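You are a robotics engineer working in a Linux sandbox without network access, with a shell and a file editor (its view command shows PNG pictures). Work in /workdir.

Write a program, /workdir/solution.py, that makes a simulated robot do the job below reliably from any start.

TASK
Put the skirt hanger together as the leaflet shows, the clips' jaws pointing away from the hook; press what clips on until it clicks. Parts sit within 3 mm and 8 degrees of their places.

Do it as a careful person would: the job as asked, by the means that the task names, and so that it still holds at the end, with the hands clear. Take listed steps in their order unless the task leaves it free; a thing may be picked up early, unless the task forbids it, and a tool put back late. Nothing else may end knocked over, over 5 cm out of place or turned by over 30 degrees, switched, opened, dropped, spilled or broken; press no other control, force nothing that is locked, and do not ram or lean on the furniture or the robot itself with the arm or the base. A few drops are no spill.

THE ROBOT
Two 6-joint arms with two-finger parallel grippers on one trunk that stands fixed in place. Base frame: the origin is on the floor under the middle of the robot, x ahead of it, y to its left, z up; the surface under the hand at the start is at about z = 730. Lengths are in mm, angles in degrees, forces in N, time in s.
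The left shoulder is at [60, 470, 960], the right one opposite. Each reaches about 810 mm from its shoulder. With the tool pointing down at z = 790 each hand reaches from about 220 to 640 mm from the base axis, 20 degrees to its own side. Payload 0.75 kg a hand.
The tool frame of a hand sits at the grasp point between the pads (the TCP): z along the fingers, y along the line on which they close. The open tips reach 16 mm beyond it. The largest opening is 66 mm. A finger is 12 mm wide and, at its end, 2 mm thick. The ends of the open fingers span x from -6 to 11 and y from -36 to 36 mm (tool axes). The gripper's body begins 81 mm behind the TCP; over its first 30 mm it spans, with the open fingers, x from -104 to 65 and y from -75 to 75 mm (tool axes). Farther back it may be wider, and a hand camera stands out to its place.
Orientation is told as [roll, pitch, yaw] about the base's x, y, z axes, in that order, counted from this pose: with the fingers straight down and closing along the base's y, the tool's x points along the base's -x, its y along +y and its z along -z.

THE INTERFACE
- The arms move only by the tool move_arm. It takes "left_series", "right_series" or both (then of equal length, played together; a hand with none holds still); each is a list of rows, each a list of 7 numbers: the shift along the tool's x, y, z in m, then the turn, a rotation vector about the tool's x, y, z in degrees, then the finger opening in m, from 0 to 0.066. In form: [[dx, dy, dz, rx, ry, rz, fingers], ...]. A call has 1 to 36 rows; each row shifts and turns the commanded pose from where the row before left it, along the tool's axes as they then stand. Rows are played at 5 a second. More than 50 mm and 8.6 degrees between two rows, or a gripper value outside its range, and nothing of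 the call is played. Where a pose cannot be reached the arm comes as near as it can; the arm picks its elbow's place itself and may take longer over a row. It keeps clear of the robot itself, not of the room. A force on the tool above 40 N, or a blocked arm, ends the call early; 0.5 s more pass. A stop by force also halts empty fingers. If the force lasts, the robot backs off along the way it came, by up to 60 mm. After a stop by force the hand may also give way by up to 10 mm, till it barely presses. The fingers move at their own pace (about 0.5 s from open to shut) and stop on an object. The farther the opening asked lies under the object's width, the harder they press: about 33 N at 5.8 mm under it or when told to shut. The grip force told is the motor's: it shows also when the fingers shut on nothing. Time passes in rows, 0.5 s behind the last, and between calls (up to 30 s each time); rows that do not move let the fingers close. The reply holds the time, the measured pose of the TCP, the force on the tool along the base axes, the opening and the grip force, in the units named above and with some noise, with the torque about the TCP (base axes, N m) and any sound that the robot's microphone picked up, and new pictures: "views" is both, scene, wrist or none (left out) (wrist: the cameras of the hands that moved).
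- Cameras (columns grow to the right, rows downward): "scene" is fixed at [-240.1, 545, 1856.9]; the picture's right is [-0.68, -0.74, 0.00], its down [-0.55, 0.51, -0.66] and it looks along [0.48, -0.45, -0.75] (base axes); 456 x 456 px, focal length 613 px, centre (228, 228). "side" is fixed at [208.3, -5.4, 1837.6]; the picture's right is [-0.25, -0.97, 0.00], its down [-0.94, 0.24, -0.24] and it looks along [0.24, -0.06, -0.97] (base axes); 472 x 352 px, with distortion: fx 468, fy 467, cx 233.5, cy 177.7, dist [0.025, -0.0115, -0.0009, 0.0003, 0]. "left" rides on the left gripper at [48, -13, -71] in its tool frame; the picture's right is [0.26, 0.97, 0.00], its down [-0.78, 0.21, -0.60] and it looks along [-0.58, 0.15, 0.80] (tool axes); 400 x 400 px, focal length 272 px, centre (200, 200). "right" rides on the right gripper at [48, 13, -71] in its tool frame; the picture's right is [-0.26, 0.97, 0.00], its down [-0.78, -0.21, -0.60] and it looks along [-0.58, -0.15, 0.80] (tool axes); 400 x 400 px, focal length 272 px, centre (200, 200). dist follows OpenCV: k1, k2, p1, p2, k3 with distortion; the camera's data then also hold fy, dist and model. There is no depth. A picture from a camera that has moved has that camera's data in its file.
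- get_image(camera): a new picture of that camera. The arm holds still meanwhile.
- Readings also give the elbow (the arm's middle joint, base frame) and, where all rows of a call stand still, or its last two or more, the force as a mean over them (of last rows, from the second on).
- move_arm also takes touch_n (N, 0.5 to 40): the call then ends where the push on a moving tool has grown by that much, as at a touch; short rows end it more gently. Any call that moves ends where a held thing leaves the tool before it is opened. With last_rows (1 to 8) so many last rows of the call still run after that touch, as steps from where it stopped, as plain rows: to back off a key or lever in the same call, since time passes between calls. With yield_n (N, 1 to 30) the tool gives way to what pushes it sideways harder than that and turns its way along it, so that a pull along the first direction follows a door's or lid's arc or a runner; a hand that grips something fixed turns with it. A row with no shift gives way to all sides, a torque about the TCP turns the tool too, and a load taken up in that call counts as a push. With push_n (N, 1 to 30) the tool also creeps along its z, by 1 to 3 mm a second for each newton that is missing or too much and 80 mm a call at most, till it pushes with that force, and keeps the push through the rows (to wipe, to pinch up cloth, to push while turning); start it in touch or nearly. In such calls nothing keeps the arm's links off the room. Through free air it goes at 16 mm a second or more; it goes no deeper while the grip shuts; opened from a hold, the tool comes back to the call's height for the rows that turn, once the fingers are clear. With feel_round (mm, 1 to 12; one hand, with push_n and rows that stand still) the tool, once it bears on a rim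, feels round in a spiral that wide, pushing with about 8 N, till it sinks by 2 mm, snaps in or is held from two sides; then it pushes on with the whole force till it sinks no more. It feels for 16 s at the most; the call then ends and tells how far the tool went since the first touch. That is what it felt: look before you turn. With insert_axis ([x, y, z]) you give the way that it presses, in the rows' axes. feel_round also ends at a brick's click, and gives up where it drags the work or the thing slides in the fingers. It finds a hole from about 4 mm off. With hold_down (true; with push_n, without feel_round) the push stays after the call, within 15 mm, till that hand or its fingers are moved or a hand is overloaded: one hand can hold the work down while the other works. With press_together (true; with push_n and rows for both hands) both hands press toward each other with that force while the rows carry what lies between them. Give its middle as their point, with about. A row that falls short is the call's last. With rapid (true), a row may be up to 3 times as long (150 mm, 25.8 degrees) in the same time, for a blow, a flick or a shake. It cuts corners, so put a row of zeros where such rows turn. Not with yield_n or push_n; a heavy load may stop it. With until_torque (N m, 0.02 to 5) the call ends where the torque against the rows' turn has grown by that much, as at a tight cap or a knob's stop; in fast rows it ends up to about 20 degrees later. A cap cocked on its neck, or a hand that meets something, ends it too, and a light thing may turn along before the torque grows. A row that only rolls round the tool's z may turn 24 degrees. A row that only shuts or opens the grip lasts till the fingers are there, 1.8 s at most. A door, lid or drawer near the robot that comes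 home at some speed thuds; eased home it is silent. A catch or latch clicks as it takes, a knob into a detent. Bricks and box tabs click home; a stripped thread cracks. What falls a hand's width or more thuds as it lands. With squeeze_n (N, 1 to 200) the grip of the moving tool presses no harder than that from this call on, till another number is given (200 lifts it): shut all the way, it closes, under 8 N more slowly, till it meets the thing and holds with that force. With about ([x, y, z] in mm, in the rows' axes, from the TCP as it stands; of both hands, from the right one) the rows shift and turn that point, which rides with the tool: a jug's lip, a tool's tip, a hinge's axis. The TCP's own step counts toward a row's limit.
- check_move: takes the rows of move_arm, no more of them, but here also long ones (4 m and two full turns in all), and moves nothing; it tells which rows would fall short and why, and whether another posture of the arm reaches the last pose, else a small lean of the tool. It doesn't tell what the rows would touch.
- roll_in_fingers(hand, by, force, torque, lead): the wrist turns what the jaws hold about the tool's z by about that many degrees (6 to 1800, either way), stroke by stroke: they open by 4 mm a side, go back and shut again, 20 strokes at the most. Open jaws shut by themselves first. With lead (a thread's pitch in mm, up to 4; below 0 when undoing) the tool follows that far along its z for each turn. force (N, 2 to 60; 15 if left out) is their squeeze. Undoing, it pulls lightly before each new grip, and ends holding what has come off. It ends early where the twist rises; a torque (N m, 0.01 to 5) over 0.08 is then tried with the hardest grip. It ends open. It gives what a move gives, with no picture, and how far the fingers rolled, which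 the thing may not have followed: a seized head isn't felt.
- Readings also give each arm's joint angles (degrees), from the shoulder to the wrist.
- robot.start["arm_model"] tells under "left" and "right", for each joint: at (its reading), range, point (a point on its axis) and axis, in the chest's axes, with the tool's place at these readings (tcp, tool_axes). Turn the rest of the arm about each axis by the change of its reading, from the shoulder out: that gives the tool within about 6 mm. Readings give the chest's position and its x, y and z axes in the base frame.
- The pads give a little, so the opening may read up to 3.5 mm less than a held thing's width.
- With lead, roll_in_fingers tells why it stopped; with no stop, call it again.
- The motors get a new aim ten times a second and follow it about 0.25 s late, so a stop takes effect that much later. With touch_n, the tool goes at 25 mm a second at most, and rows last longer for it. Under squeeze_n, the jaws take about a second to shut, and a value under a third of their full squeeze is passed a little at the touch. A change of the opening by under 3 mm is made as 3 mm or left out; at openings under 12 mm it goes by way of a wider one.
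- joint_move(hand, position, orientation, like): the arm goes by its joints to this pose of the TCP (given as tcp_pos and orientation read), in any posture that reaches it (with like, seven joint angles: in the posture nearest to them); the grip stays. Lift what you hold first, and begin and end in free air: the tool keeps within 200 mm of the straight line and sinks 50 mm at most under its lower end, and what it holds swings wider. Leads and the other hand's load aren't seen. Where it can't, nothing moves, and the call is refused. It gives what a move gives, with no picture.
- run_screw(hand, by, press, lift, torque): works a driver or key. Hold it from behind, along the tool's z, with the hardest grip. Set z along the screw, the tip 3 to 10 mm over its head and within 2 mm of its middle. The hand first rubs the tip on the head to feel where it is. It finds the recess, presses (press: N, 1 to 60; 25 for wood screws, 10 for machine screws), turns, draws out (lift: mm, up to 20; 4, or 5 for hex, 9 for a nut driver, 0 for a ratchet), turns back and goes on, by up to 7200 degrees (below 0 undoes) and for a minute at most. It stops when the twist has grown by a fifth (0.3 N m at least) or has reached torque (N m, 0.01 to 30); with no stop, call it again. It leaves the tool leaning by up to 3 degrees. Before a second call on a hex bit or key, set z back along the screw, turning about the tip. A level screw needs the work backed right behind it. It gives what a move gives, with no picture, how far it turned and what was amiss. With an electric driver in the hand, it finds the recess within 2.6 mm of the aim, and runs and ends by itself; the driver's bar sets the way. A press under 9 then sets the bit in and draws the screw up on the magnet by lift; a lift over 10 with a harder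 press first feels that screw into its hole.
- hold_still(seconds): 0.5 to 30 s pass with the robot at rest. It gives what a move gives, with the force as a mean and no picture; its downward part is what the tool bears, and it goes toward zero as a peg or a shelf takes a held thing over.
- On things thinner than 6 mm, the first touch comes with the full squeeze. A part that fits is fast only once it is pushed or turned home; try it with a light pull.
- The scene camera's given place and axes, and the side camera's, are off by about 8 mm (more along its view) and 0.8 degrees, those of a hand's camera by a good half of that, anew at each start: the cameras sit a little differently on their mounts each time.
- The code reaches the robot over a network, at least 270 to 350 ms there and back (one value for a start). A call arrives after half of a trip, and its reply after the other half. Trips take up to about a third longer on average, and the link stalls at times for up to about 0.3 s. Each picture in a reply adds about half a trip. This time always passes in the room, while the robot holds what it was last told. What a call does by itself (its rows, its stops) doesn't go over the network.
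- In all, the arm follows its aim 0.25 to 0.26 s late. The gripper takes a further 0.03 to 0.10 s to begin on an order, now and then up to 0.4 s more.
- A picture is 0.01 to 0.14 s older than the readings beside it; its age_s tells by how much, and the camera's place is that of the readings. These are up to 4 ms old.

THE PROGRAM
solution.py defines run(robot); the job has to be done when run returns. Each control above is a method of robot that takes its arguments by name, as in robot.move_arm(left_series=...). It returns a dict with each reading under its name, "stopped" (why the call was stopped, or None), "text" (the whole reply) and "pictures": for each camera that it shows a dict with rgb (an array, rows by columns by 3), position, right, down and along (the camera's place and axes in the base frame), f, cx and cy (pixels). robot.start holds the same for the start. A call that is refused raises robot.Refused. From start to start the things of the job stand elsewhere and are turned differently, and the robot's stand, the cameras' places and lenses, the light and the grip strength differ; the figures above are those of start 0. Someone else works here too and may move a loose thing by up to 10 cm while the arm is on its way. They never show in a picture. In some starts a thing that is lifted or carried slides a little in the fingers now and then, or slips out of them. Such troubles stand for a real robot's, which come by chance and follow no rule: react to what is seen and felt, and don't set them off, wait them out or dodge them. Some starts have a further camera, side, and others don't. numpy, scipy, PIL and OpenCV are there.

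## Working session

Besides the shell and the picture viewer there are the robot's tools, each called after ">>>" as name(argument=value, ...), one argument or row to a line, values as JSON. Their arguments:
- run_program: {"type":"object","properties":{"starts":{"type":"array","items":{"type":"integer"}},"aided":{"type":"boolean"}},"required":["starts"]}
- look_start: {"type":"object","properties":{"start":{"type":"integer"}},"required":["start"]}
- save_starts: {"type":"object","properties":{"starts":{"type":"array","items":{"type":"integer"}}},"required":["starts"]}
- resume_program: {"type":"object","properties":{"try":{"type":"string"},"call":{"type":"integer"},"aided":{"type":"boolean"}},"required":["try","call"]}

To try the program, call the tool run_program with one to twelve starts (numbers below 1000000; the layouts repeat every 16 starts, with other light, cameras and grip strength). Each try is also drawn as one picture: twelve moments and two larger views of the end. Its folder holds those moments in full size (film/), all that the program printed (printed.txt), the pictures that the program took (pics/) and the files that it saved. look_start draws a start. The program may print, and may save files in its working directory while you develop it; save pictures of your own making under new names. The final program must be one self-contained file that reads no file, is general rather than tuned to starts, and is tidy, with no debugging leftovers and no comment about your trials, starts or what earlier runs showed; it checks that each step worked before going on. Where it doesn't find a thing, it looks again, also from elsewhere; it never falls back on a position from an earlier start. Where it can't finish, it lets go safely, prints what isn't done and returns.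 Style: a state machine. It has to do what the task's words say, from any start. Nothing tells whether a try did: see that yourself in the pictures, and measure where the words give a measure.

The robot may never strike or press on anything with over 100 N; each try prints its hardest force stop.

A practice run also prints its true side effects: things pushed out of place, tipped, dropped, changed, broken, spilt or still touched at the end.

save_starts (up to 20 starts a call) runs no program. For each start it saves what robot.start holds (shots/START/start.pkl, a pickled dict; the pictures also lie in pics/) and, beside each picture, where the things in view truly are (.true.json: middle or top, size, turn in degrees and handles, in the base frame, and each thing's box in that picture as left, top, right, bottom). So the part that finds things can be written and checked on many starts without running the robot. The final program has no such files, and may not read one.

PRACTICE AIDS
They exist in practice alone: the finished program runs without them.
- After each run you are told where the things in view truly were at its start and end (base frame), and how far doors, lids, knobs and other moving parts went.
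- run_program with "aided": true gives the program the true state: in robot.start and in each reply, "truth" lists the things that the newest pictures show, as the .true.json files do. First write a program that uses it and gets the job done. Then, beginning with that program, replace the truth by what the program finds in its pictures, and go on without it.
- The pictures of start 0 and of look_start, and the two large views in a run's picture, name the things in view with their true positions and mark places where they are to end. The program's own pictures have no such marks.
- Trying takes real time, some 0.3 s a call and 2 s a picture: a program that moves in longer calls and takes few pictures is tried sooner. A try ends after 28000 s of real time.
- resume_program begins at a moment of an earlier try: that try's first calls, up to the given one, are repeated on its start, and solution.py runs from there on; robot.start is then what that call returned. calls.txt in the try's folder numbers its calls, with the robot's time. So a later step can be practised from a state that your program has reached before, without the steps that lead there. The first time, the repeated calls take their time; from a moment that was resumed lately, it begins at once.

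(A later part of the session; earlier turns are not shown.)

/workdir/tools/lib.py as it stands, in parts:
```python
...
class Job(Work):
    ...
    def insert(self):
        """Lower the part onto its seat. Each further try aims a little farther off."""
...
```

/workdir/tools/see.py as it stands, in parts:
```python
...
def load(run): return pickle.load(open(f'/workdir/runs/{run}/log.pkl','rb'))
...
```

View /workdir/v/m.png

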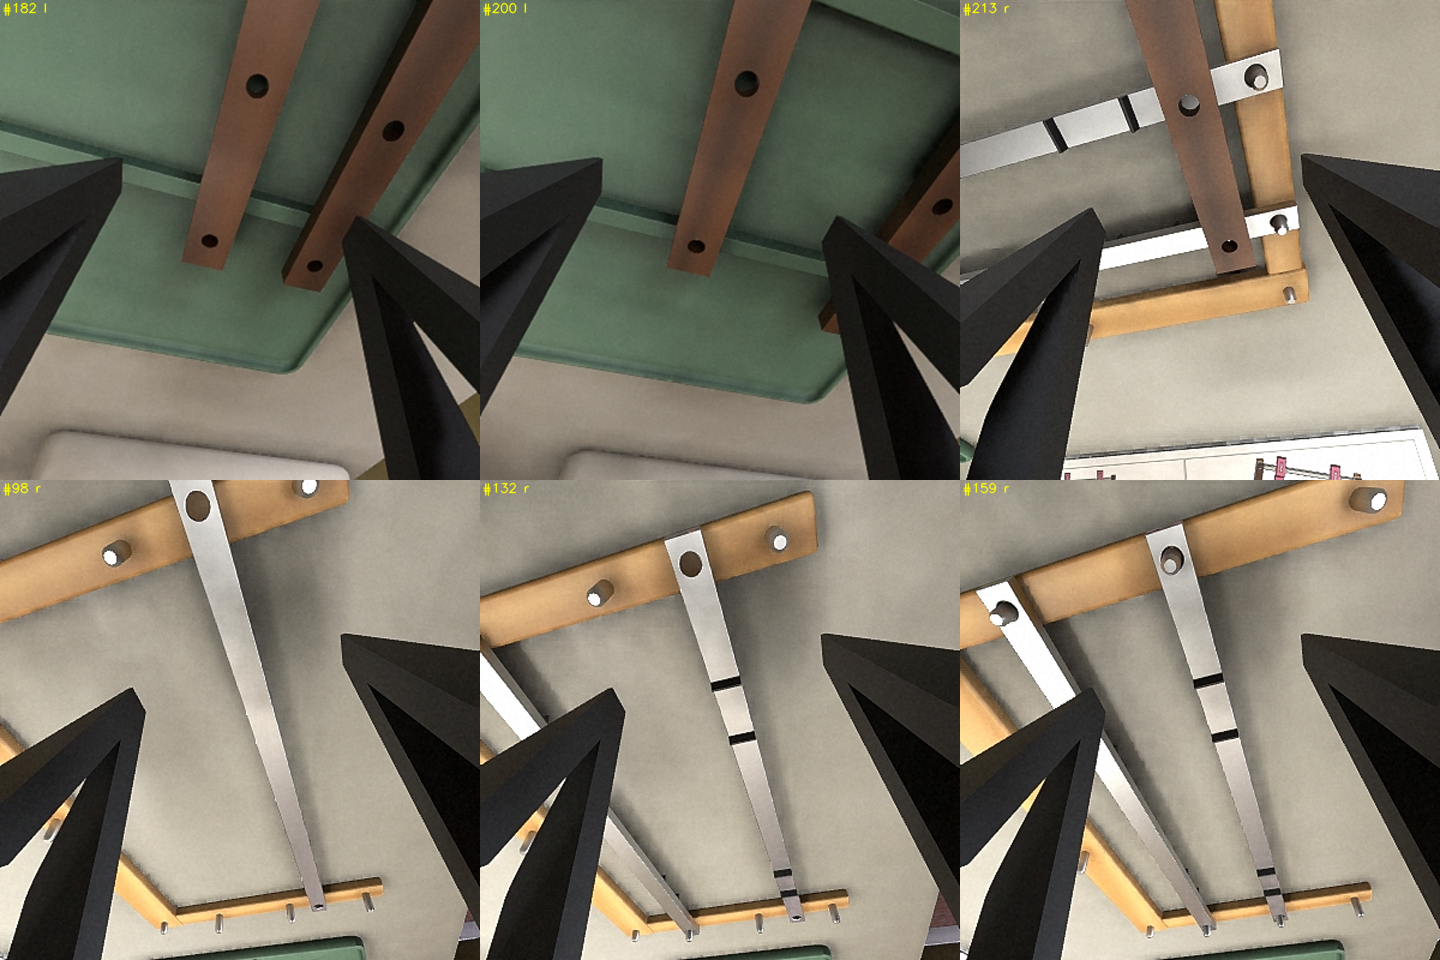

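```bash
cd /workdir; cat src/b_shapes.py; cat src/a_geom.py | sed -n 1,102p | grep -vE '^\s*$'; python3 - <<'EOF'
import sys; sys.path.insert(0,'/workdir/tools')
from see import *
calls=load('039_start202')[0]
t=calls[584][2]['truth']; t=t['things'] if isinstance(t,dict) else t
print([x for x in t if abs(x['centre'][0]-225)<5])
EOF
```

```text
# ---------------------------------------------------------------------------- shapes

WOOD, STEEL, PIN, BROWN, PINK, LABEL, YELLOW, DARK, RIB, HOLE, FINGER, GREEN = range(12)


def rectangle(x0, x1, y0, y1):
    return np.array([(x0, y0), (x1, y0), (x1, y1), (x0, y1)], float)


def arc(x, y, radius, count, start=0, stop=360):
    a = np.radians(np.linspace(start, stop, count, endpoint=stop - start != 360))
    radius = radius * 2 / (1 + np.cos((a[1] - a[0]) / 2))
    return np.c_[x + radius * np.cos(a), y + radius * np.sin(a)]


class Shape:
    """A rigid thing: points on its edges, which are sought in pictures, and convex blocks, which hide."""

    def __init__(self, step=2.0):
        self.step, self.rows, self.blocks = step, [], []

    def edge(self, a, b, face1, face2, stuff, radius=0.0, crisp=False):
        """An edge between two faces; a crisp one shows even where both faces do."""
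        a, b = np.asarray(a, float), np.asarray(b, float)
        length = np.linalg.norm(b - a)
        count = max(1, round(length / self.step))
        for f in (np.arange(count) + 0.5) / count:
            self.rows.append([*(a + f * (b - a)), *((b - a) / length), *face1, *face2,
                              radius, crisp, stuff, length / count])

    def wall(self, line, z0, z1, stuff, radius=0.0, crisp=False, closed=True, rim_only=False):
        """An upright wall along a line that has the material on its left."""
        ahead = unit(np.roll(line, -1, 0) - line)
        if not closed:
            ahead[-1] = ahead[-2]
        out = np.c_[ahead[:, 1], -ahead[:, 0], np.zeros(len(line))]
        before = np.roll(out, 1, 0)
        core = np.c_[line, np.zeros(len(line))] - radius * (out + before) / (1.001 + (out * before).sum(1))[:, None]
        low, high = UP * (z0 + radius), UP * (z1 - radius)
        for i in range(len(line) if closed else len(line) - 1):
            a, b = core[i], core[(i + 1) % len(line)]
            self.edge(a + high, b + high, UP, out[i], stuff, radius, crisp or rim_only)
            if not rim_only:
                self.edge(a + low, b + low, -UP, out[i], stuff, radius)
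                if closed or i:
                    self.edge(a + low, a + high, before[i], out[i], stuff, radius)

    def block(self, outline, z0, z1, stuff):
        ahead = unit(np.roll(outline, -1, 0) - outline)
        out = np.c_[ahead[:, 1], -ahead[:, 0], np.zeros(len(outline))]
        corners = np.array([(x, y, z) for x, y in outline for z in (z0, z1)])
        self.blocks.append((np.vstack([out, UP, -UP]), np.r_[(out[:, :2] * outline).sum(1), z1, -z0], stuff, corners))

    def prism(self, outline, z0, z1, stuff, **style):
        self.wall(outline, z0, z1, stuff, **style)
        self.block(outline, z0, z1, stuff)

    def hole(self, x, y, radius, z):
        self.wall(arc(x, y, radius, 20)[::-1], 0, z, HOLE, rim_only=True)

    def add(self, other, T, edges=True):
        """Take in another shape at the pose T."""
        rows = np.array(other.rows, float)
        rows[:, :12] = (rows[:, :12].reshape(-1, 3) @ T[:3, :3].T).reshape(-1, 12)
        rows[:, :3] += T[:3, 3]
        self.rows += rows.tolist() if edges else []
        for normals, offsets, stuff, corners in other.blocks:
            normals = normals @ T[:3, :3].T
            self.blocks.append((normals, offsets + normals @ T[:3, 3], stuff, act(T, corners)))
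        return self.done()

    def done(self):
        rows = np.array(self.rows, float)
        self.points, self.along, self.face1, self.face2 = (rows[:, i:i + 3] for i in (0, 3, 6, 9))
        self.radius, self.crisp, self.length = rows[:, 12], rows[:, 13] > 0, rows[:, 15]
        self.stuff = rows[:, 14].astype(int)
        self.corners = np.vstack([corners for *_, corners in self.blocks] or self.points)
        self.size = np.ptp(self.corners, axis=0)
        self.centre = self.corners.min(0) + self.size / 2
        return self

    def heights(self, T):
        """How high the lowest and the highest corner are at the pose T."""
        z = act(T, self.corners)[:, 2]
        return z.min(), z.max()

    def contour(self, eye):
        """Edge points as seen from eye, their outward sense, and which are outline and which crease."""
        sight = unit(eye - self.points)
        shows1, shows2 = (self.face1 * sight).sum(1) > 0, (self.face2 * sight).sum(1) > 0
        outline, crease = shows1 != shows2, shows1 & shows2 & self.crisp
        both = self.face1 + self.face2
        out = unit(np.cross(self.along, sight))
        out *= np.sign((out * np.where(outline[:, None], both, self.face2 - self.face1)).sum(1) + 1e-9)[:, None]
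        points = self.points + self.radius[:, None] * np.where(outline[:, None], out, unit(both))
        return points, out, outline, crease

    def hides(self, eye, points, backed_by=None):
        """Which points lie behind a block, or in front of a block of the stuff backed_by."""
        hidden = np.zeros(len(points), bool)
        rays = points - eye
        reach = 1 - 1 / np.linalg.norm(rays, axis=1)
        for normals, offsets, stuff, _ in self.blocks:
            slope = normals @ rays.T
            t = (offsets - normals @ eye)[:, None] / np.where(np.abs(slope) < 1e-9, 1e-9, slope)
            enter, leave = np.where(slope < 0, t, -1e9).max(0), np.where(slope >= 0, t, 1e9).min(0)
            limit = reach if backed_by is None else np.where(backed_by == stuff, 9, reach)
            hidden |= (enter < leave) & (leave > 0) & (enter < limit)
        return hidden


"""Put the skirt hanger together as its leaflet shows.
Lengths are in mm, angles in degrees; a pose is a 4 x 4 matrix in the base frame.
"""
from collections import namedtuple
from contextlib import suppress
from itertools import product
import cv2
import numpy as np
# ---------------------------------------------------------------------------- geometry
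UP = np.array([0.0, 0.0, 1.0])
HAND_DOWN = np.diag([-1.0, 1.0, -1.0])
def unit(v):
    return v / np.maximum(np.linalg.norm(v, axis=-1, keepdims=True), 1e-12)
def ramp(x, low, high):
    """0 at low, 1 at high, constant beyond them."""
    return np.clip((x - low) / (high - low), 0, 1)
def wrap(angle, period=360):
    return (angle + period / 2) % period - period / 2
def rot(vector):
    """The rotation matrix of a rotation vector."""
    return cv2.Rodrigues(np.radians(np.asarray(vector, float)))[0]
def rotvec(R):
    """The rotation vector of a rotation matrix."""
    axis = np.array([R[2, 1] - R[1, 2], R[0, 2] - R[2, 0], R[1, 0] - R[0, 1]]) / 2
    sine, cosine = np.linalg.norm(axis), (np.trace(R) - 1) / 2
    if cosine < -0.999:
        return np.degrees(cv2.Rodrigues(np.ascontiguousarray(R))[0].ravel())
    return np.degrees(np.arctan2(sine, cosine)) * unit(axis)
def pose(place=(0, 0, 0), R=np.eye(3)):
    T = np.eye(4)
    T[:3, :3], T[:3, 3] = R, place
    return T
def flat(x, y, z, yaw=0.0):
    return pose((x, y, z), rot((0, 0, yaw)))
def twist(six):
    return pose(six[:3], rot(six[3:]))
def untwist(T):
    return np.r_[T[:3, 3], rotvec(T[:3, :3])]
def inv(T):
    return pose(-T[:3, :3].T @ T[:3, 3], T[:3, :3].T)
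def act(T, points):
    return np.asarray(points, float) @ T[:3, :3].T + T[:3, 3]
def raised(T, height):
    return pose((0, 0, height)) @ T
def yaw_of(T):
    return np.degrees(np.arctan2(T[1, 0] - T[0, 1], T[0, 0] + T[1, 1]))
def tilt_of(T):
    return np.degrees(np.arccos(np.clip(T[2, 2], -1, 1)))
def levelled(T, z):
    return flat(T[0, 3], T[1, 3], z, yaw_of(T))
def righting(T, direction):
    """The smallest turn, as a rotation vector, that makes a direction of a pose point up."""
    direction = T[:3, :3] @ direction
    return np.degrees(np.arccos(np.clip(direction[2], -1, 1))) * unit(np.cross(direction, UP))
def apart(A, B):
    """The distance of two poses as seen from above."""
    return np.linalg.norm(A[:2, 3] - B[:2, 3])
def hand(yaw, lean=0.0):
    """Tool axes with the fingers down, turned by yaw; lean swings the tips away from the camera."""
    return rot((0, 0, yaw)) @ rot((0, -lean, 0)) @ HAND_DOWN
[{'name': 'skirt clip', 'centre': [225.0, -149.0, 736.0], 'size': [24.0, 48.0, 20.0], 'yaw': 157.0, 'tilt': 168, 'foot_top_z': [721.0, 751.0]}]
```

```bash
cd /workdir && wc -l src/*.py && diff -rq src /tmp/src_038; cat tools/build.sh
```

```text
  102 src/a_geom.py
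  111 src/b_shapes.py
  107 src/c_parts.py
  255 src/d_vision.py
  353 src/e_arm.py
  249 src/f_bench.py
  308 src/g_work.py
  441 src/h_job.py
 1926 total
#!/bin/bash
# usage: build.sh [mark file [extra file]] : development build
cd /workdir
cat src/*.py tools/dev.py $2 > solution.py
if [ -n "$1" ]; then echo "STATE='$(base64 -w0 $1)'" >> solution.py; fi
cat src/*.py > tools/lib.py
python3 -m py_compile solution.py
```

```bash
cd /workdir && cat src/a_geom.py src/b_shapes.py src/c_parts.py
```

```text
"""Put the skirt hanger together as its leaflet shows.

Lengths are in mm, angles in degrees; a pose is a 4 x 4 matrix in the base frame.
"""
from collections import namedtuple
from contextlib import suppress
from itertools import product

import cv2
import numpy as np

# ---------------------------------------------------------------------------- geometry

UP = np.array([0.0, 0.0, 1.0])
HAND_DOWN = np.diag([-1.0, 1.0, -1.0])


def unit(v):
    return v / np.maximum(np.linalg.norm(v, axis=-1, keepdims=True), 1e-12)


def ramp(x, low, high):
    """0 at low, 1 at high, constant beyond them."""
    return np.clip((x - low) / (high - low), 0, 1)


def wrap(angle, period=360):
    return (angle + period / 2) % period - period / 2


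def rot(vector):
    """The rotation matrix of a rotation vector."""
    return cv2.Rodrigues(np.radians(np.asarray(vector, float)))[0]


def rotvec(R):
    """The rotation vector of a rotation matrix."""
    axis = np.array([R[2, 1] - R[1, 2], R[0, 2] - R[2, 0], R[1, 0] - R[0, 1]]) / 2
    sine, cosine = np.linalg.norm(axis), (np.trace(R) - 1) / 2
    if cosine < -0.999:
        return np.degrees(cv2.Rodrigues(np.ascontiguousarray(R))[0].ravel())
    return np.degrees(np.arctan2(sine, cosine)) * unit(axis)


def pose(place=(0, 0, 0), R=np.eye(3)):
    T = np.eye(4)
    T[:3, :3], T[:3, 3] = R, place
    return T


def flat(x, y, z, yaw=0.0):
    return pose((x, y, z), rot((0, 0, yaw)))


def twist(six):
    return pose(six[:3], rot(six[3:]))


def untwist(T):
    return np.r_[T[:3, 3], rotvec(T[:3, :3])]


def inv(T):
    return pose(-T[:3, :3].T @ T[:3, 3], T[:3, :3].T)


def act(T, points):
    return np.asarray(points, float) @ T[:3, :3].T + T[:3, 3]


def raised(T, height):
    return pose((0, 0, height)) @ T


def yaw_of(T):
    return np.degrees(np.arctan2(T[1, 0] - T[0, 1], T[0, 0] + T[1, 1]))


def tilt_of(T):
    return np.degrees(np.arccos(np.clip(T[2, 2], -1, 1)))


def levelled(T, z):
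    return flat(T[0, 3], T[1, 3], z, yaw_of(T))


def righting(T, direction):
    """The smallest turn, as a rotation vector, that makes a direction of a pose point up."""
    direction = T[:3, :3] @ direction
    return np.degrees(np.arccos(np.clip(direction[2], -1, 1))) * unit(np.cross(direction, UP))


def apart(A, B):
    """The distance of two poses as seen from above."""
    return np.linalg.norm(A[:2, 3] - B[:2, 3])


def hand(yaw, lean=0.0):
    """Tool axes with the fingers down, turned by yaw; lean swings the tips away from the camera."""
    return rot((0, 0, yaw)) @ rot((0, -lean, 0)) @ HAND_DOWN


# ---------------------------------------------------------------------------- shapes

WOOD, STEEL, PIN, BROWN, PINK, LABEL, YELLOW, DARK, RIB, HOLE, FINGER, GREEN = range(12)


def rectangle(x0, x1, y0, y1):
    return np.array([(x0, y0), (x1, y0), (x1, y1), (x0, y1)], float)


def arc(x, y, radius, count, start=0, stop=360):
    a = np.radians(np.linspace(start, stop, count, endpoint=stop - start != 360))
    radius = radius * 2 / (1 + np.cos((a[1] - a[0]) / 2))
    return np.c_[x + radius * np.cos(a), y + radius * np.sin(a)]


class Shape:
    """A rigid thing: points on its edges, which are sought in pictures, and convex blocks, which hide."""

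    def __init__(self, step=2.0):
        self.step, self.rows, self.blocks = step, [], []

    def edge(self, a, b, face1, face2, stuff, radius=0.0, crisp=False):
        """An edge between two faces; a crisp one shows even where both faces do."""
        a, b = np.asarray(a, float), np.asarray(b, float)
        length = np.linalg.norm(b - a)
        count = max(1, round(length / self.step))
        for f in (np.arange(count) + 0.5) / count:
            self.rows.append([*(a + f * (b - a)), *((b - a) / length), *face1, *face2,
                              radius, crisp, stuff, length / count])

    def wall(self, line, z0, z1, stuff, radius=0.0, crisp=False, closed=True, rim_only=False):
        """An upright wall along a line that has the material on its left."""
        ahead = unit(np.roll(line, -1, 0) - line)
        if not closed:
            ahead[-1] = ahead[-2]
        out = np.c_[ahead[:, 1], -ahead[:, 0], np.zeros(len(line))]
        before = np.roll(out, 1, 0)
        core = np.c_[line, np.zeros(len(line))] - radius * (out + before) / (1.001 + (out * before).sum(1))[:, None]
        low, high = UP * (z0 + radius), UP * (z1 - radius)
        for i in range(len(line) if closed else len(line) - 1):
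            a, b = core[i], core[(i + 1) % len(line)]
            self.edge(a + high, b + high, UP, out[i], stuff, radius, crisp or rim_only)
            if not rim_only:
                self.edge(a + low, b + low, -UP, out[i], stuff, radius)
                if closed or i:
                    self.edge(a + low, a + high, before[i], out[i], stuff, radius)

    def block(self, outline, z0, z1, stuff):
        ahead = unit(np.roll(outline, -1, 0) - outline)
        out = np.c_[ahead[:, 1], -ahead[:, 0], np.zeros(len(outline))]
        corners = np.array([(x, y, z) for x, y in outline for z in (z0, z1)])
        self.blocks.append((np.vstack([out, UP, -UP]), np.r_[(out[:, :2] * outline).sum(1), z1, -z0], stuff, corners))

    def prism(self, outline, z0, z1, stuff, **style):
        self.wall(outline, z0, z1, stuff, **style)
        self.block(outline, z0, z1, stuff)

    def hole(self, x, y, radius, z):
        self.wall(arc(x, y, radius, 20)[::-1], 0, z, HOLE, rim_only=True)

    def add(self, other, T, edges=True):
        """Take in another shape at the pose T."""
        rows = np.array(other.rows, float)
        rows[:, :12] = (rows[:, :12].reshape(-1, 3) @ T[:3, :3].T).reshape(-1, 12)
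        rows[:, :3] += T[:3, 3]
        self.rows += rows.tolist() if edges else []
        for normals, offsets, stuff, corners in other.blocks:
            normals = normals @ T[:3, :3].T
            self.blocks.append((normals, offsets + normals @ T[:3, 3], stuff, act(T, corners)))
        return self.done()

    def done(self):
        rows = np.array(self.rows, float)
        self.points, self.along, self.face1, self.face2 = (rows[:, i:i + 3] for i in (0, 3, 6, 9))
        self.radius, self.crisp, self.length = rows[:, 12], rows[:, 13] > 0, rows[:, 15]
        self.stuff = rows[:, 14].astype(int)
        self.corners = np.vstack([corners for *_, corners in self.blocks] or self.points)
        self.size = np.ptp(self.corners, axis=0)
        self.centre = self.corners.min(0) + self.size / 2
        return self

    def heights(self, T):
        """How high the lowest and the highest corner are at the pose T."""
        z = act(T, self.corners)[:, 2]
        return z.min(), z.max()

    def contour(self, eye):
        """Edge points as seen from eye, their outward sense, and which are outline and which crease."""
        sight = unit(eye - self.points)
        shows1, shows2 = (self.face1 * sight).sum(1) > 0, (self.face2 * sight).sum(1) > 0
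        outline, crease = shows1 != shows2, shows1 & shows2 & self.crisp
        both = self.face1 + self.face2
        out = unit(np.cross(self.along, sight))
        out *= np.sign((out * np.where(outline[:, None], both, self.face2 - self.face1)).sum(1) + 1e-9)[:, None]
        points = self.points + self.radius[:, None] * np.where(outline[:, None], out, unit(both))
        return points, out, outline, crease

    def hides(self, eye, points, backed_by=None):
        """Which points lie behind a block, or in front of a block of the stuff backed_by."""
        hidden = np.zeros(len(points), bool)
        rays = points - eye
        reach = 1 - 1 / np.linalg.norm(rays, axis=1)
        for normals, offsets, stuff, _ in self.blocks:
            slope = normals @ rays.T
            t = (offsets - normals @ eye)[:, None] / np.where(np.abs(slope) < 1e-9, 1e-9, slope)
            enter, leave = np.where(slope < 0, t, -1e9).max(0), np.where(slope >= 0, t, 1e9).min(0)
            limit = reach if backed_by is None else np.where(backed_by == stuff, 9, reach)
            hidden |= (enter < leave) & (leave > 0) & (enter < limit)
        return hidden


# Each part's origin is the middle of its underside. The frame's +y points to the hook.
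TABLE, TRAY, TRAY_RIM = 730.0, 735.0, 741.0
LEG_X, RAIL_Y, BAR_YS, CLIP_X, HOOK_PIN_X = 135.0, 86.0, (36.0, -24.0, -84.0), 75.0, 16.0


def frame_shape():
    s = Shape(2.5)
    s.prism(rectangle(-146, 146, 73.5, 98.5), 0, 7.8, WOOD, radius=1)
    for k in (-1, 1):
        s.prism(rectangle(k * LEG_X - 8.8, k * LEG_X + 8.8, -97.8, 74.5), 0, 7.6, WOOD, radius=1)
        for x, y, top in [(LEG_X, y, 20.7) for y in BAR_YS] + [(LEG_X, RAIL_Y, 15.6), (HOOK_PIN_X, RAIL_Y, 21.2)]:
            s.prism(arc(k * x, y, 2.9, 12), 7.8, top - 1.6, PIN)
            s.wall(arc(k * x, y, 1.9, 10), 0, top, STEEL, rim_only=True)
    return s.done()


def bar_shape():
    s = Shape()
    s.prism(rectangle(-144, 144, -5.9, 5.9), 0, 5.4, STEEL, rim_only=True)
    for k in (-1, 1):
        s.edge((k * 144, -5.9, 0), (k * 144, 5.9, 0), -UP, (k, 0, 0), STEEL)
    for k in (-1, 1):
        s.hole(k * LEG_X, 0, 3.5, 5.4)
        for x in (60.3, 89.7):
            s.prism(rectangle(k * x - 1.4, k * x + 1.4, -5.9, 5.9), 5.4, 8.2, RIB)
    return s.done()


def strip_shape():
    s = Shape()
    s.prism(rectangle(-9, 9, -74, 74), 0, 8.8, BROWN, crisp=True)
    for y in (-60, 0, 60):
        s.hole(0, y, 3.25, 8.8)
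    return s.done()


def clip_shape():
    """A wedge with the jaws at its thin end (-y) and the slot for the bar under its thick end."""
    profile = np.array([(-22.6, 0), (4.1, 0), (4.1, 10.1), (16.9, 10.1), (16.9, 0), (24.4, 0), (24.4, 18.7),
                        (17, 18.6), (-22.6, 11), (-5, 10.1), (24.4, 10.1), (4.1, 16.1), (-5, 14.4)])
    body, spring = Shape(1.5), Shape(1.5)
    body.wall(profile[:9], -11.8, 11.8, PINK, radius=0.7)
    for corners in ([0, 1, 11, 8], [4, 5, 6, 7], [9, 10, 6, 7, 12]):
        body.block(profile[corners], -11.8, 11.8, PINK)
    spring.wall(rectangle(-3.05, 3.05, -13.5, 12.6), 0, 0, LABEL, rim_only=True)
    return Shape().add(body, pose(R=np.eye(3)[[2, 0, 1]])).add(spring, twist((0, 0, 15.6, 10.5, 0, 0)))


def hook_shape():
    s = Shape(1.5)
    s.prism(rectangle(-26.9, 26.9, -53.8, -32.1), 0, 7, DARK, crisp=True)
    s.prism(rectangle(-4.8, 4.8, -33, 5), 0.5, 7.5, DARK, crisp=True)
    for k in (-1, 1):
        s.hole(k * HOOK_PIN_X, -43, 3.7, 7)
    outer, inner = arc(0.4, 28.3, 27.2, 30, -75, 195), arc(0.4, 28.3, 18.9, 30, -75, 195)
    s.wall(outer, 0.5, 7.5, DARK, crisp=True, closed=False)
    s.wall(inner[::-1], 0.5, 7.5, DARK, crisp=True, closed=False)
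    for i in range(0, 27, 3):
        s.block(np.array([inner[i], outer[i], outer[i + 3], inner[i + 3]]), 0.5, 7.5, DARK)
    return s.done()


def plate_shape():
    s = Shape(1.5)
    s.prism(rectangle(-35.9, 35.9, -11.9, 11.9), 0, 8.6, BROWN, crisp=True)
    for k in (-1, 1):
        s.hole(k * HOOK_PIN_X, 0, 3.35, 8.6)
    return s.done()


def marker_shape():
    s = Shape(1.2)
    s.prism(rectangle(-12.85, 12.85, -10.9, 10.9), 11.8, 16.8, YELLOW, crisp=True)
    s.prism(rectangle(-12.85, -5.9, -10.9, 10.9), 0, 12.3, YELLOW)
    s.prism(rectangle(5.9, 12.85, -10.9, 10.9), 0, 12.3, YELLOW)
    return s.done()


def cap_shape():
    s = Shape(1.2)
    s.prism(arc(0, 0, 10.85, 40), 0, 14, DARK, radius=1)
    return s.done()


def finger_shape(opening):
    """The outline of both fingers in the tool frame."""
    s = Shape()
    for k in (-1, 1):
        def at(x, y, z):
            return x, k * (y + opening / 2), z
        inward, near = np.array([0, -k, 0.0]), np.array([1.0, 0, 0])
        s.edge(at(0.5, 0, 15.7), at(7.2, 0, 15.7), inward, inward, FINGER, crisp=True)
        s.edge(at(-2.1, 0.27, 13), at(-17.6, 4.55, -30), inward, inward, FINGER, crisp=True)
        s.edge(at(9.4, 3.6, 12.1), at(15.86, 17.7, -20), near, near, FINGER, crisp=True)
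    s.done()
    s.contour = lambda eye: (s.points, s.face1, s.crisp, ~s.crisp)
    return s


FINGER_PIECES = ([(-1.1, 0, 15.7), (8.7, 0, 15.7), (8.7, 2.1, 15.7), (-1.1, 2.1, 15.7), (-28, 7.4, -59),
                  (16, 17, -20), (16, 3, -21), (18, 26, -37)],
                 [(-18, 6, -30), (19, 5, -25), (12, 28, -28), (30, 6, -52), (27, 58, -64), (-24, 7, -67),
                  (-20, 60, -65)])
SHAPES = {"frame": frame_shape(), "bar": bar_shape(), "strip": strip_shape(), "clip": clip_shape(),
          "hook": hook_shape(), "plate": plate_shape(), "marker": marker_shape(), "cap": cap_shape()}
```

```bash
cd /workdir && cat src/d_vision.py
```

```text
# ---------------------------------------------------------------------------- vision

Fit = namedtuple("Fit", "pose seen share information")


def tones(rgb, white):
    """Red against green, green against blue and brightness, all as logarithms against the table's."""
    t = np.log(rgb + 6) - white
    return t[..., 0] - t[..., 1], t[..., 1] - t[..., 2], t.mean(-1)


def table_white(rgb):
    """The table's colour: the bright, nearly grey part of a picture of it."""
    t = np.log(cv2.GaussianBlur(rgb[:230].astype(np.float32), (0, 0), 1) + 6)
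    a, b, light = t[..., 0] - t[..., 1], t[..., 1] - t[..., 2], t.mean(-1)
    grey = (np.abs(a - 0.06) < 0.12) & (np.abs(b - 0.11) < 0.16) & (light > np.percentile(light, 30))
    return np.median(t[grey] if grey.sum() > 2000 else t.reshape(-1, 3), axis=0)


def likeness(tone, stuff):
    """How much colours look like a stuff, from 0 to 1."""
    a, b, light = tone
    grey = ramp(np.abs(a), 0.2, 0.1) * ramp(b, 0.24, 0.12)
    if stuff == WOOD:
        return ramp(b + 0.5 * a, 0.14, 0.28) * ramp(a, 0.0, 0.08) * ramp(b, 0.8, 0.65)
    if stuff == BROWN:
        return ramp(a - 0.6 * b, 0.02, 0.1) * ramp(a, 0.05, 0.13) * ramp(b, -0.08, -0.01)
    if stuff == PINK:
        return ramp(a - b, 0.15, 0.4) * ramp(b, 0.08, 0.0)
    if stuff == YELLOW:
        return ramp(b, 0.45, 0.7)
    if stuff == GREEN:
        return ramp(a, -0.1, -0.2)
    if stuff == DARK:
        return grey * ramp(light, -0.15, -0.45)
    return grey


def contrast(inner, outer, stuff):
    """How much a change from the inner to the outer colour looks like the outline of a stuff."""
    darker = outer[2] - inner[2]
    change = np.sqrt(darker ** 2 + 4 * (inner[0] - outer[0]) ** 2 + 4 * (inner[1] - outer[1]) ** 2)
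    if stuff == STEEL:
        return ramp(change, 0.04, 0.3) * (0.3 + 0.7 * likeness(inner, STEEL))
    if stuff == HOLE:
        return np.maximum(ramp(-darker, 0.1, 0.5), 0.6 * ramp(change, 0.05, 0.4))
    if stuff in (RIB, FINGER):
        return ramp(darker, 0.15, 0.6)
    if stuff == PIN:
        return np.maximum(ramp(outer[0] + outer[1] - inner[0] - inner[1], 0.05, 0.2), ramp(darker, 0.3, 0.8))
    if stuff == LABEL:
        return np.clip(likeness(outer, PINK) - likeness(inner, PINK), 0, 1)
    gate = np.clip(likeness(inner, stuff) - likeness(outer, stuff), 0, 1)
    if stuff in (DARK, BROWN):
        gate = np.maximum(gate, 0.7 * ramp(darker, 0.15, 0.6) * ramp(inner[2], -0.2, -0.6))
    return gate


class View:
    """A hand camera's picture, with the camera's pose as the calibrated arm gives it."""

    def __init__(self, picture, camera, white):
        self.rgb = cv2.GaussianBlur(picture["rgb"].astype(np.float32), (0, 0), 0.6)
        self.f, self.centre = picture["f"], np.array([picture["cx"], picture["cy"]]) - 0.5
        self.camera, self.white = camera, white
        self.size = np.array(self.rgb.shape[1::-1])
        self.blind = np.zeros(self.rgb.shape[:2], np.uint8)

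    def pixels(self, points):
        """Where points, given in the camera's frame, lie in the picture."""
        return points[..., :2] / np.maximum(points[..., 2:], 1) * self.f + self.centre

    def covered(self, bodies, margin):
        """The pixels that convex bodies, given by their corners, cover or come near."""
        mask = np.zeros(self.rgb.shape[:2], np.uint8)
        for corners in bodies:
            uv = self.pixels(act(inv(self.camera), corners))
            cv2.fillConvexPoly(mask, cv2.convexHull(np.clip(uv, -2e4, 2e4).astype(np.int32)), 1)
        return cv2.dilate(mask, cv2.getStructuringElement(cv2.MORPH_ELLIPSE, (2 * margin + 1,) * 2))

    def mask_fingers(self, tool, opening):
        self.blind = self.covered([act(tool, (np.array(piece) + (0, opening / 2, 0)) * (1, k, 1))
                                   for k, piece in product((-1, 1), FINGER_PIECES)], 4)

    def looks_like(self, stuff):
        """How much each pixel looks like a stuff. Brown parts may cover the wood; steel is grey, but gleams."""
        tone = tones(self.rgb, self.white)
        if stuff == WOOD:
            return np.maximum(likeness(tone, WOOD), likeness(tone, BROWN))
        gleam = cv2.morphologyEx(tone[2].astype(np.float32), cv2.MORPH_TOPHAT, np.ones((19, 19), np.uint8))
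        return likeness(tone, stuff) * (ramp(gleam, 0.05, 0.2) if stuff == STEEL else 1)

    def sample(self, image, uv, border=cv2.BORDER_REPLICATE):
        uv = uv.astype(np.float32)
        return cv2.remap(image, uv[..., 0], uv[..., 1], cv2.INTER_LINEAR, borderMode=border)

    def shows(self, points):
        """Which points, given in the camera's frame, lie in the picture and clear of the fingers."""
        uv = self.pixels(points)
        inside = (points[..., 2] > 20) & (uv > 2).all(-1) & (uv < self.size - 3).all(-1)
        u, v = np.moveaxis(np.clip(uv, 0, self.size - 1).round().astype(int), -1, 0)
        return inside & (self.blind[v, u] == 0)

    def visible(self, shape, T, others):
        """The shape's edge points that should show, with their normals in the picture and their weights."""
        M = inv(self.camera) @ T
        eye = inv(M)[:3, 3]
        points, out, outline, crease = shape.contour(eye)
        i = np.flatnonzero((outline | crease) & self.shows(act(M, points)))
        pixel = act(M, points[i])[:, 2:] / self.f
        beside = out[i] * pixel * 2.5
        lost = shape.hides(eye, points[i] + unit(eye - points[i]) * (1 + shape.radius[i, None]))
        lost |= outline[i] & shape.hides(eye, points[i] + beside, np.where(shape.crisp[i], -1, shape.stuff[i]))
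        for other, where in others:
            A = inv(where) @ T
            for side in (beside, -beside):
                lost |= other.hides(act(A, eye), act(A, points[i] + side))
        i = i[~lost]
        uv = self.pixels(act(M, points[i]))
        run = (self.pixels(act(M, points[i] + 0.1 * shape.along[i])) - uv) * 10
        normal = unit(run)[:, ::-1] * (1, -1)
        normal *= np.sign((normal * (self.pixels(act(M, points[i] + 0.1 * out[i])) - uv)).sum(1))[:, None]
        weight = np.minimum(np.linalg.norm(run, axis=1) * shape.length[i] / 3, 1.5)
        return i, uv, normal, weight, crease[i]

    def profiles(self, uv, normal, stuff, crease, span):
        """Along each normal: offsets, how much each looks like the edge, and the edge's exact offset."""
        offsets = np.arange(-span - 3, span + 3.01, 0.5)
        grid = uv[:, None] + normal[:, None] * offsets[None, :, None]
        run = normal[:, None, ::-1] * (1, -1)
        rgb = sum(self.sample(self.rgb, grid + k * run) for k in (-1, 0, 1)) / 3
        tone = np.array(tones(rgb, self.white))
        inner, outer = np.roll(tone, 4, 2), np.roll(tone, -4, 2)
        gate = np.zeros(rgb.shape[:2])
        for s in np.unique(stuff):
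            gate[stuff == s] = contrast(inner[:, stuff == s], outer[:, stuff == s], s)
        fold = crease & np.isin(stuff, (BROWN, DARK, YELLOW))
        fall = inner[2, fold] - outer[2, fold]
        gate[fold] = np.maximum(ramp(fall, 0.05, 0.4), 0.4 * ramp(-fall, 0.05, 0.4))
        slope = np.linalg.norm(np.roll(rgb, -1, 1) - np.roll(rgb, 1, 1), axis=-1)
        before, after = np.roll(slope, 1, 1), np.roll(slope, -1, 1)
        free = (self.sample(self.blind, grid) == 0) & (grid > 0).all(-1) & (grid < self.size - 1).all(-1)
        score = gate * slope / (slope + 6) * ((slope >= before) & (slope > after) & free & (np.abs(offsets) <= span))
        exact = offsets + 0.25 * (before - after) / np.minimum(before - 2 * slope + after, -1e-6)
        return offsets, score, exact

    def motion(self, points, normal, pivot):
        """Pixels that edge points (camera frame) move along their normals per mm and degree about the pivot."""
        P = inv(self.camera) @ pivot
        g = np.c_[normal, -(normal * points[:, :2]).sum(1) / points[:, 2]] * self.f / points[:, 2:]
        return np.c_[g @ P[:3, :3], np.radians(np.cross(points - P[:3, 3], g)) @ P[:3, :3]]

    def search(self, J, weight, offsets, score, sigma, x):
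        """The twist that lays the most edge points on edges, by ever finer random search."""
        random = np.random.default_rng(0)
        rows = np.arange(len(J))[::max(1, len(J) // 250)]
        J, weight, score = J[rows], weight[rows], score[rows].astype(np.float32)
        reach = np.sqrt(((J * sigma) ** 2).sum(1)).mean()
        tries = random.normal(size=(2500, 6)) * sigma * 1.3
        tries[0] = 0
        for spread in (0.35, 0.2, 0.1, 0.05, 0.025):
            width = max(0.8, reach * spread)
            blurred = cv2.GaussianBlur(score, (0, 0), sigmaX=2 * width, sigmaY=0.01) * 5 * width
            index = np.clip(((tries @ J.T - offsets[0]) * 2).round().astype(int), 0, len(offsets) - 1)
            merit = np.minimum(blurred, 1)[np.arange(len(J)), index] @ weight / weight.sum()
            merit -= 0.008 * (((tries + x) / sigma) ** 2).sum(1)
            best = tries[np.argsort(-merit)[:25]]
            mixed = best[random.integers(25, size=(3, 1000))]
            tries = np.vstack([best, mixed[0] + 0.5 * (mixed[1] - mixed[2])
                               + random.normal(size=(1000, 6)) * sigma * spread * random.random((1000, 1))])
        return best[0]

    def fit(self, shape, guess, sigma, pivot=None, others=()):
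        """The shape's pose. The guess is off by about sigma (3 shifts, 3 turns) in the axes of the pivot."""
        sigma = np.asarray(sigma, float)
        pivot = pose(guess[:3, 3]) if pivot is None else pivot
        T, information = guess, np.zeros((6, 6))
        for span in (None, 5, 3, 2):
            i, uv, normal, weight, crease = self.visible(shape, T, others)
            if weight.sum() < 6:
                return Fit(T, weight.sum(), 0.0, information)

            def state():
                M = inv(self.camera) @ T
                points = act(M, shape.contour(inv(M)[:3, 3])[0][i])
                return (((self.pixels(points) - uv) * normal).sum(1), self.motion(points, normal, pivot),
                        untwist(inv(pivot) @ T @ inv(guess) @ pivot))

            if span is None:
                _, J, x = state()
                reach = np.clip(round(3 * np.percentile(np.sqrt(((J * sigma) ** 2).sum(1)), 80)), 4, 60)
                offsets, score, _ = self.profiles(uv, normal, shape.stuff[i], crease, reach)
                T = pivot @ twist(self.search(J, weight, offsets, score, sigma, x)) @ inv(pivot) @ T
                continue
            offsets, score, exact = self.profiles(uv, normal, shape.stuff[i], crease, span)
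            pick = (np.arange(len(i)), (score * np.exp(-0.5 * (offsets / (0.6 * span)) ** 2)).argmax(1))
            found, trust = exact[pick], ramp(score[pick], 0.05, 0.4)
            for scale in (span / 2.5, span / 4, span / 5):
                moved, J, x = state()
                miss = moved - found
                w = weight * trust / (1 + (miss / scale) ** 2) ** 2 / 0.6 ** 2
                information = J.T @ (J * w[:, None])
                step = np.linalg.solve(information + np.diag(sigma ** -2), -J.T @ (w * miss) - x / sigma ** 2)
                T = pivot @ twist(step) @ inv(pivot) @ T
        share = weight @ (trust * ramp(np.abs(state()[0] - found), 1.5, 0.7)) / weight.sum()
        return Fit(T, weight.sum(), share, information)


class Plan:
    """A map of the table from above, made of views."""
    CELL = 2.0
    X, Y = np.meshgrid(np.arange(150, 760, CELL), np.arange(-760, 560, CELL))

    def __init__(self, views):
        self.views = views

    def layer(self, stuff, z, known=()):
        """For each cell at height z: 1 if it looks like the stuff, -1 if not or if it is known, 0 if it is not seen."""
        total, weights = np.zeros(self.X.shape), np.full(self.X.shape, 1e-4)
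        for view in self.views:
            points = act(inv(view.camera), np.dstack([self.X, self.Y, np.full(self.X.shape, z)]))
            steep = (view.camera[2, 3] - z) / np.linalg.norm(points, axis=-1)
            weight = view.shows(points) * steep ** 8 * (steep > 0.5)
            like = (view.looks_like(stuff) * (1 - view.covered(known, 1))).astype(np.float32)
            total += weight * (2 * view.sample(like, view.pixels(points)) - 1)
            weights += weight
        return (total / weights).astype(np.float32)

    def spot(self, shape, stuff, z, top, period=360, count=1, area=True, known=()):
        """The best flat poses of a shape lying at height z, each with a score of at most 1."""
        layer = self.layer(stuff, z + top, known)
        blocks = [corners[:, :2] for _, _, made_of, corners in shape.blocks if made_of == stuff]
        half = int(max(np.linalg.norm(b, axis=1).max() for b in blocks) / self.CELL) + 9
        padded = np.pad(layer, half)
        best, turn = np.full(layer.shape, -9.0), np.zeros(layer.shape)
        for yaw in np.arange(0, period, min(10, 200 / half)):
            body = np.zeros((2 * half + 1,) * 2, np.uint8)
            for b in blocks:
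                corners = b @ rot((0, 0, yaw))[:2, :2].T / self.CELL + half
                cv2.fillConvexPoly(body, cv2.convexHull((corners * 16).round().astype(np.int32)), 1, shift=4)
            gap = cv2.distanceTransform(1 - body, cv2.DIST_L2, 3)
            around = (gap > 2) & (gap < 6.5)
            stencil = (body / body.sum() - around / around.sum()) / 2
            score = cv2.matchTemplate(padded, stencil.astype(np.float32), cv2.TM_CCORR)
            turn[score > best], best = yaw, np.maximum(best, score)
        found, best, extent = [], np.where(area, best, -9), np.abs(np.vstack(blocks)).max(0)
        for _ in range(count):
            cell = np.unravel_index(best.argmax(), best.shape)
            T = flat(self.X[cell], self.Y[cell], z, turn[cell])
            found.append((best[cell], T))
            local = np.abs(act(inv(T), np.dstack([self.X, self.Y, 0 * self.X]))[..., :2])
            best[(local < np.maximum(extent + 9, 1.6 * extent)).all(-1)] = -9
        return found
```

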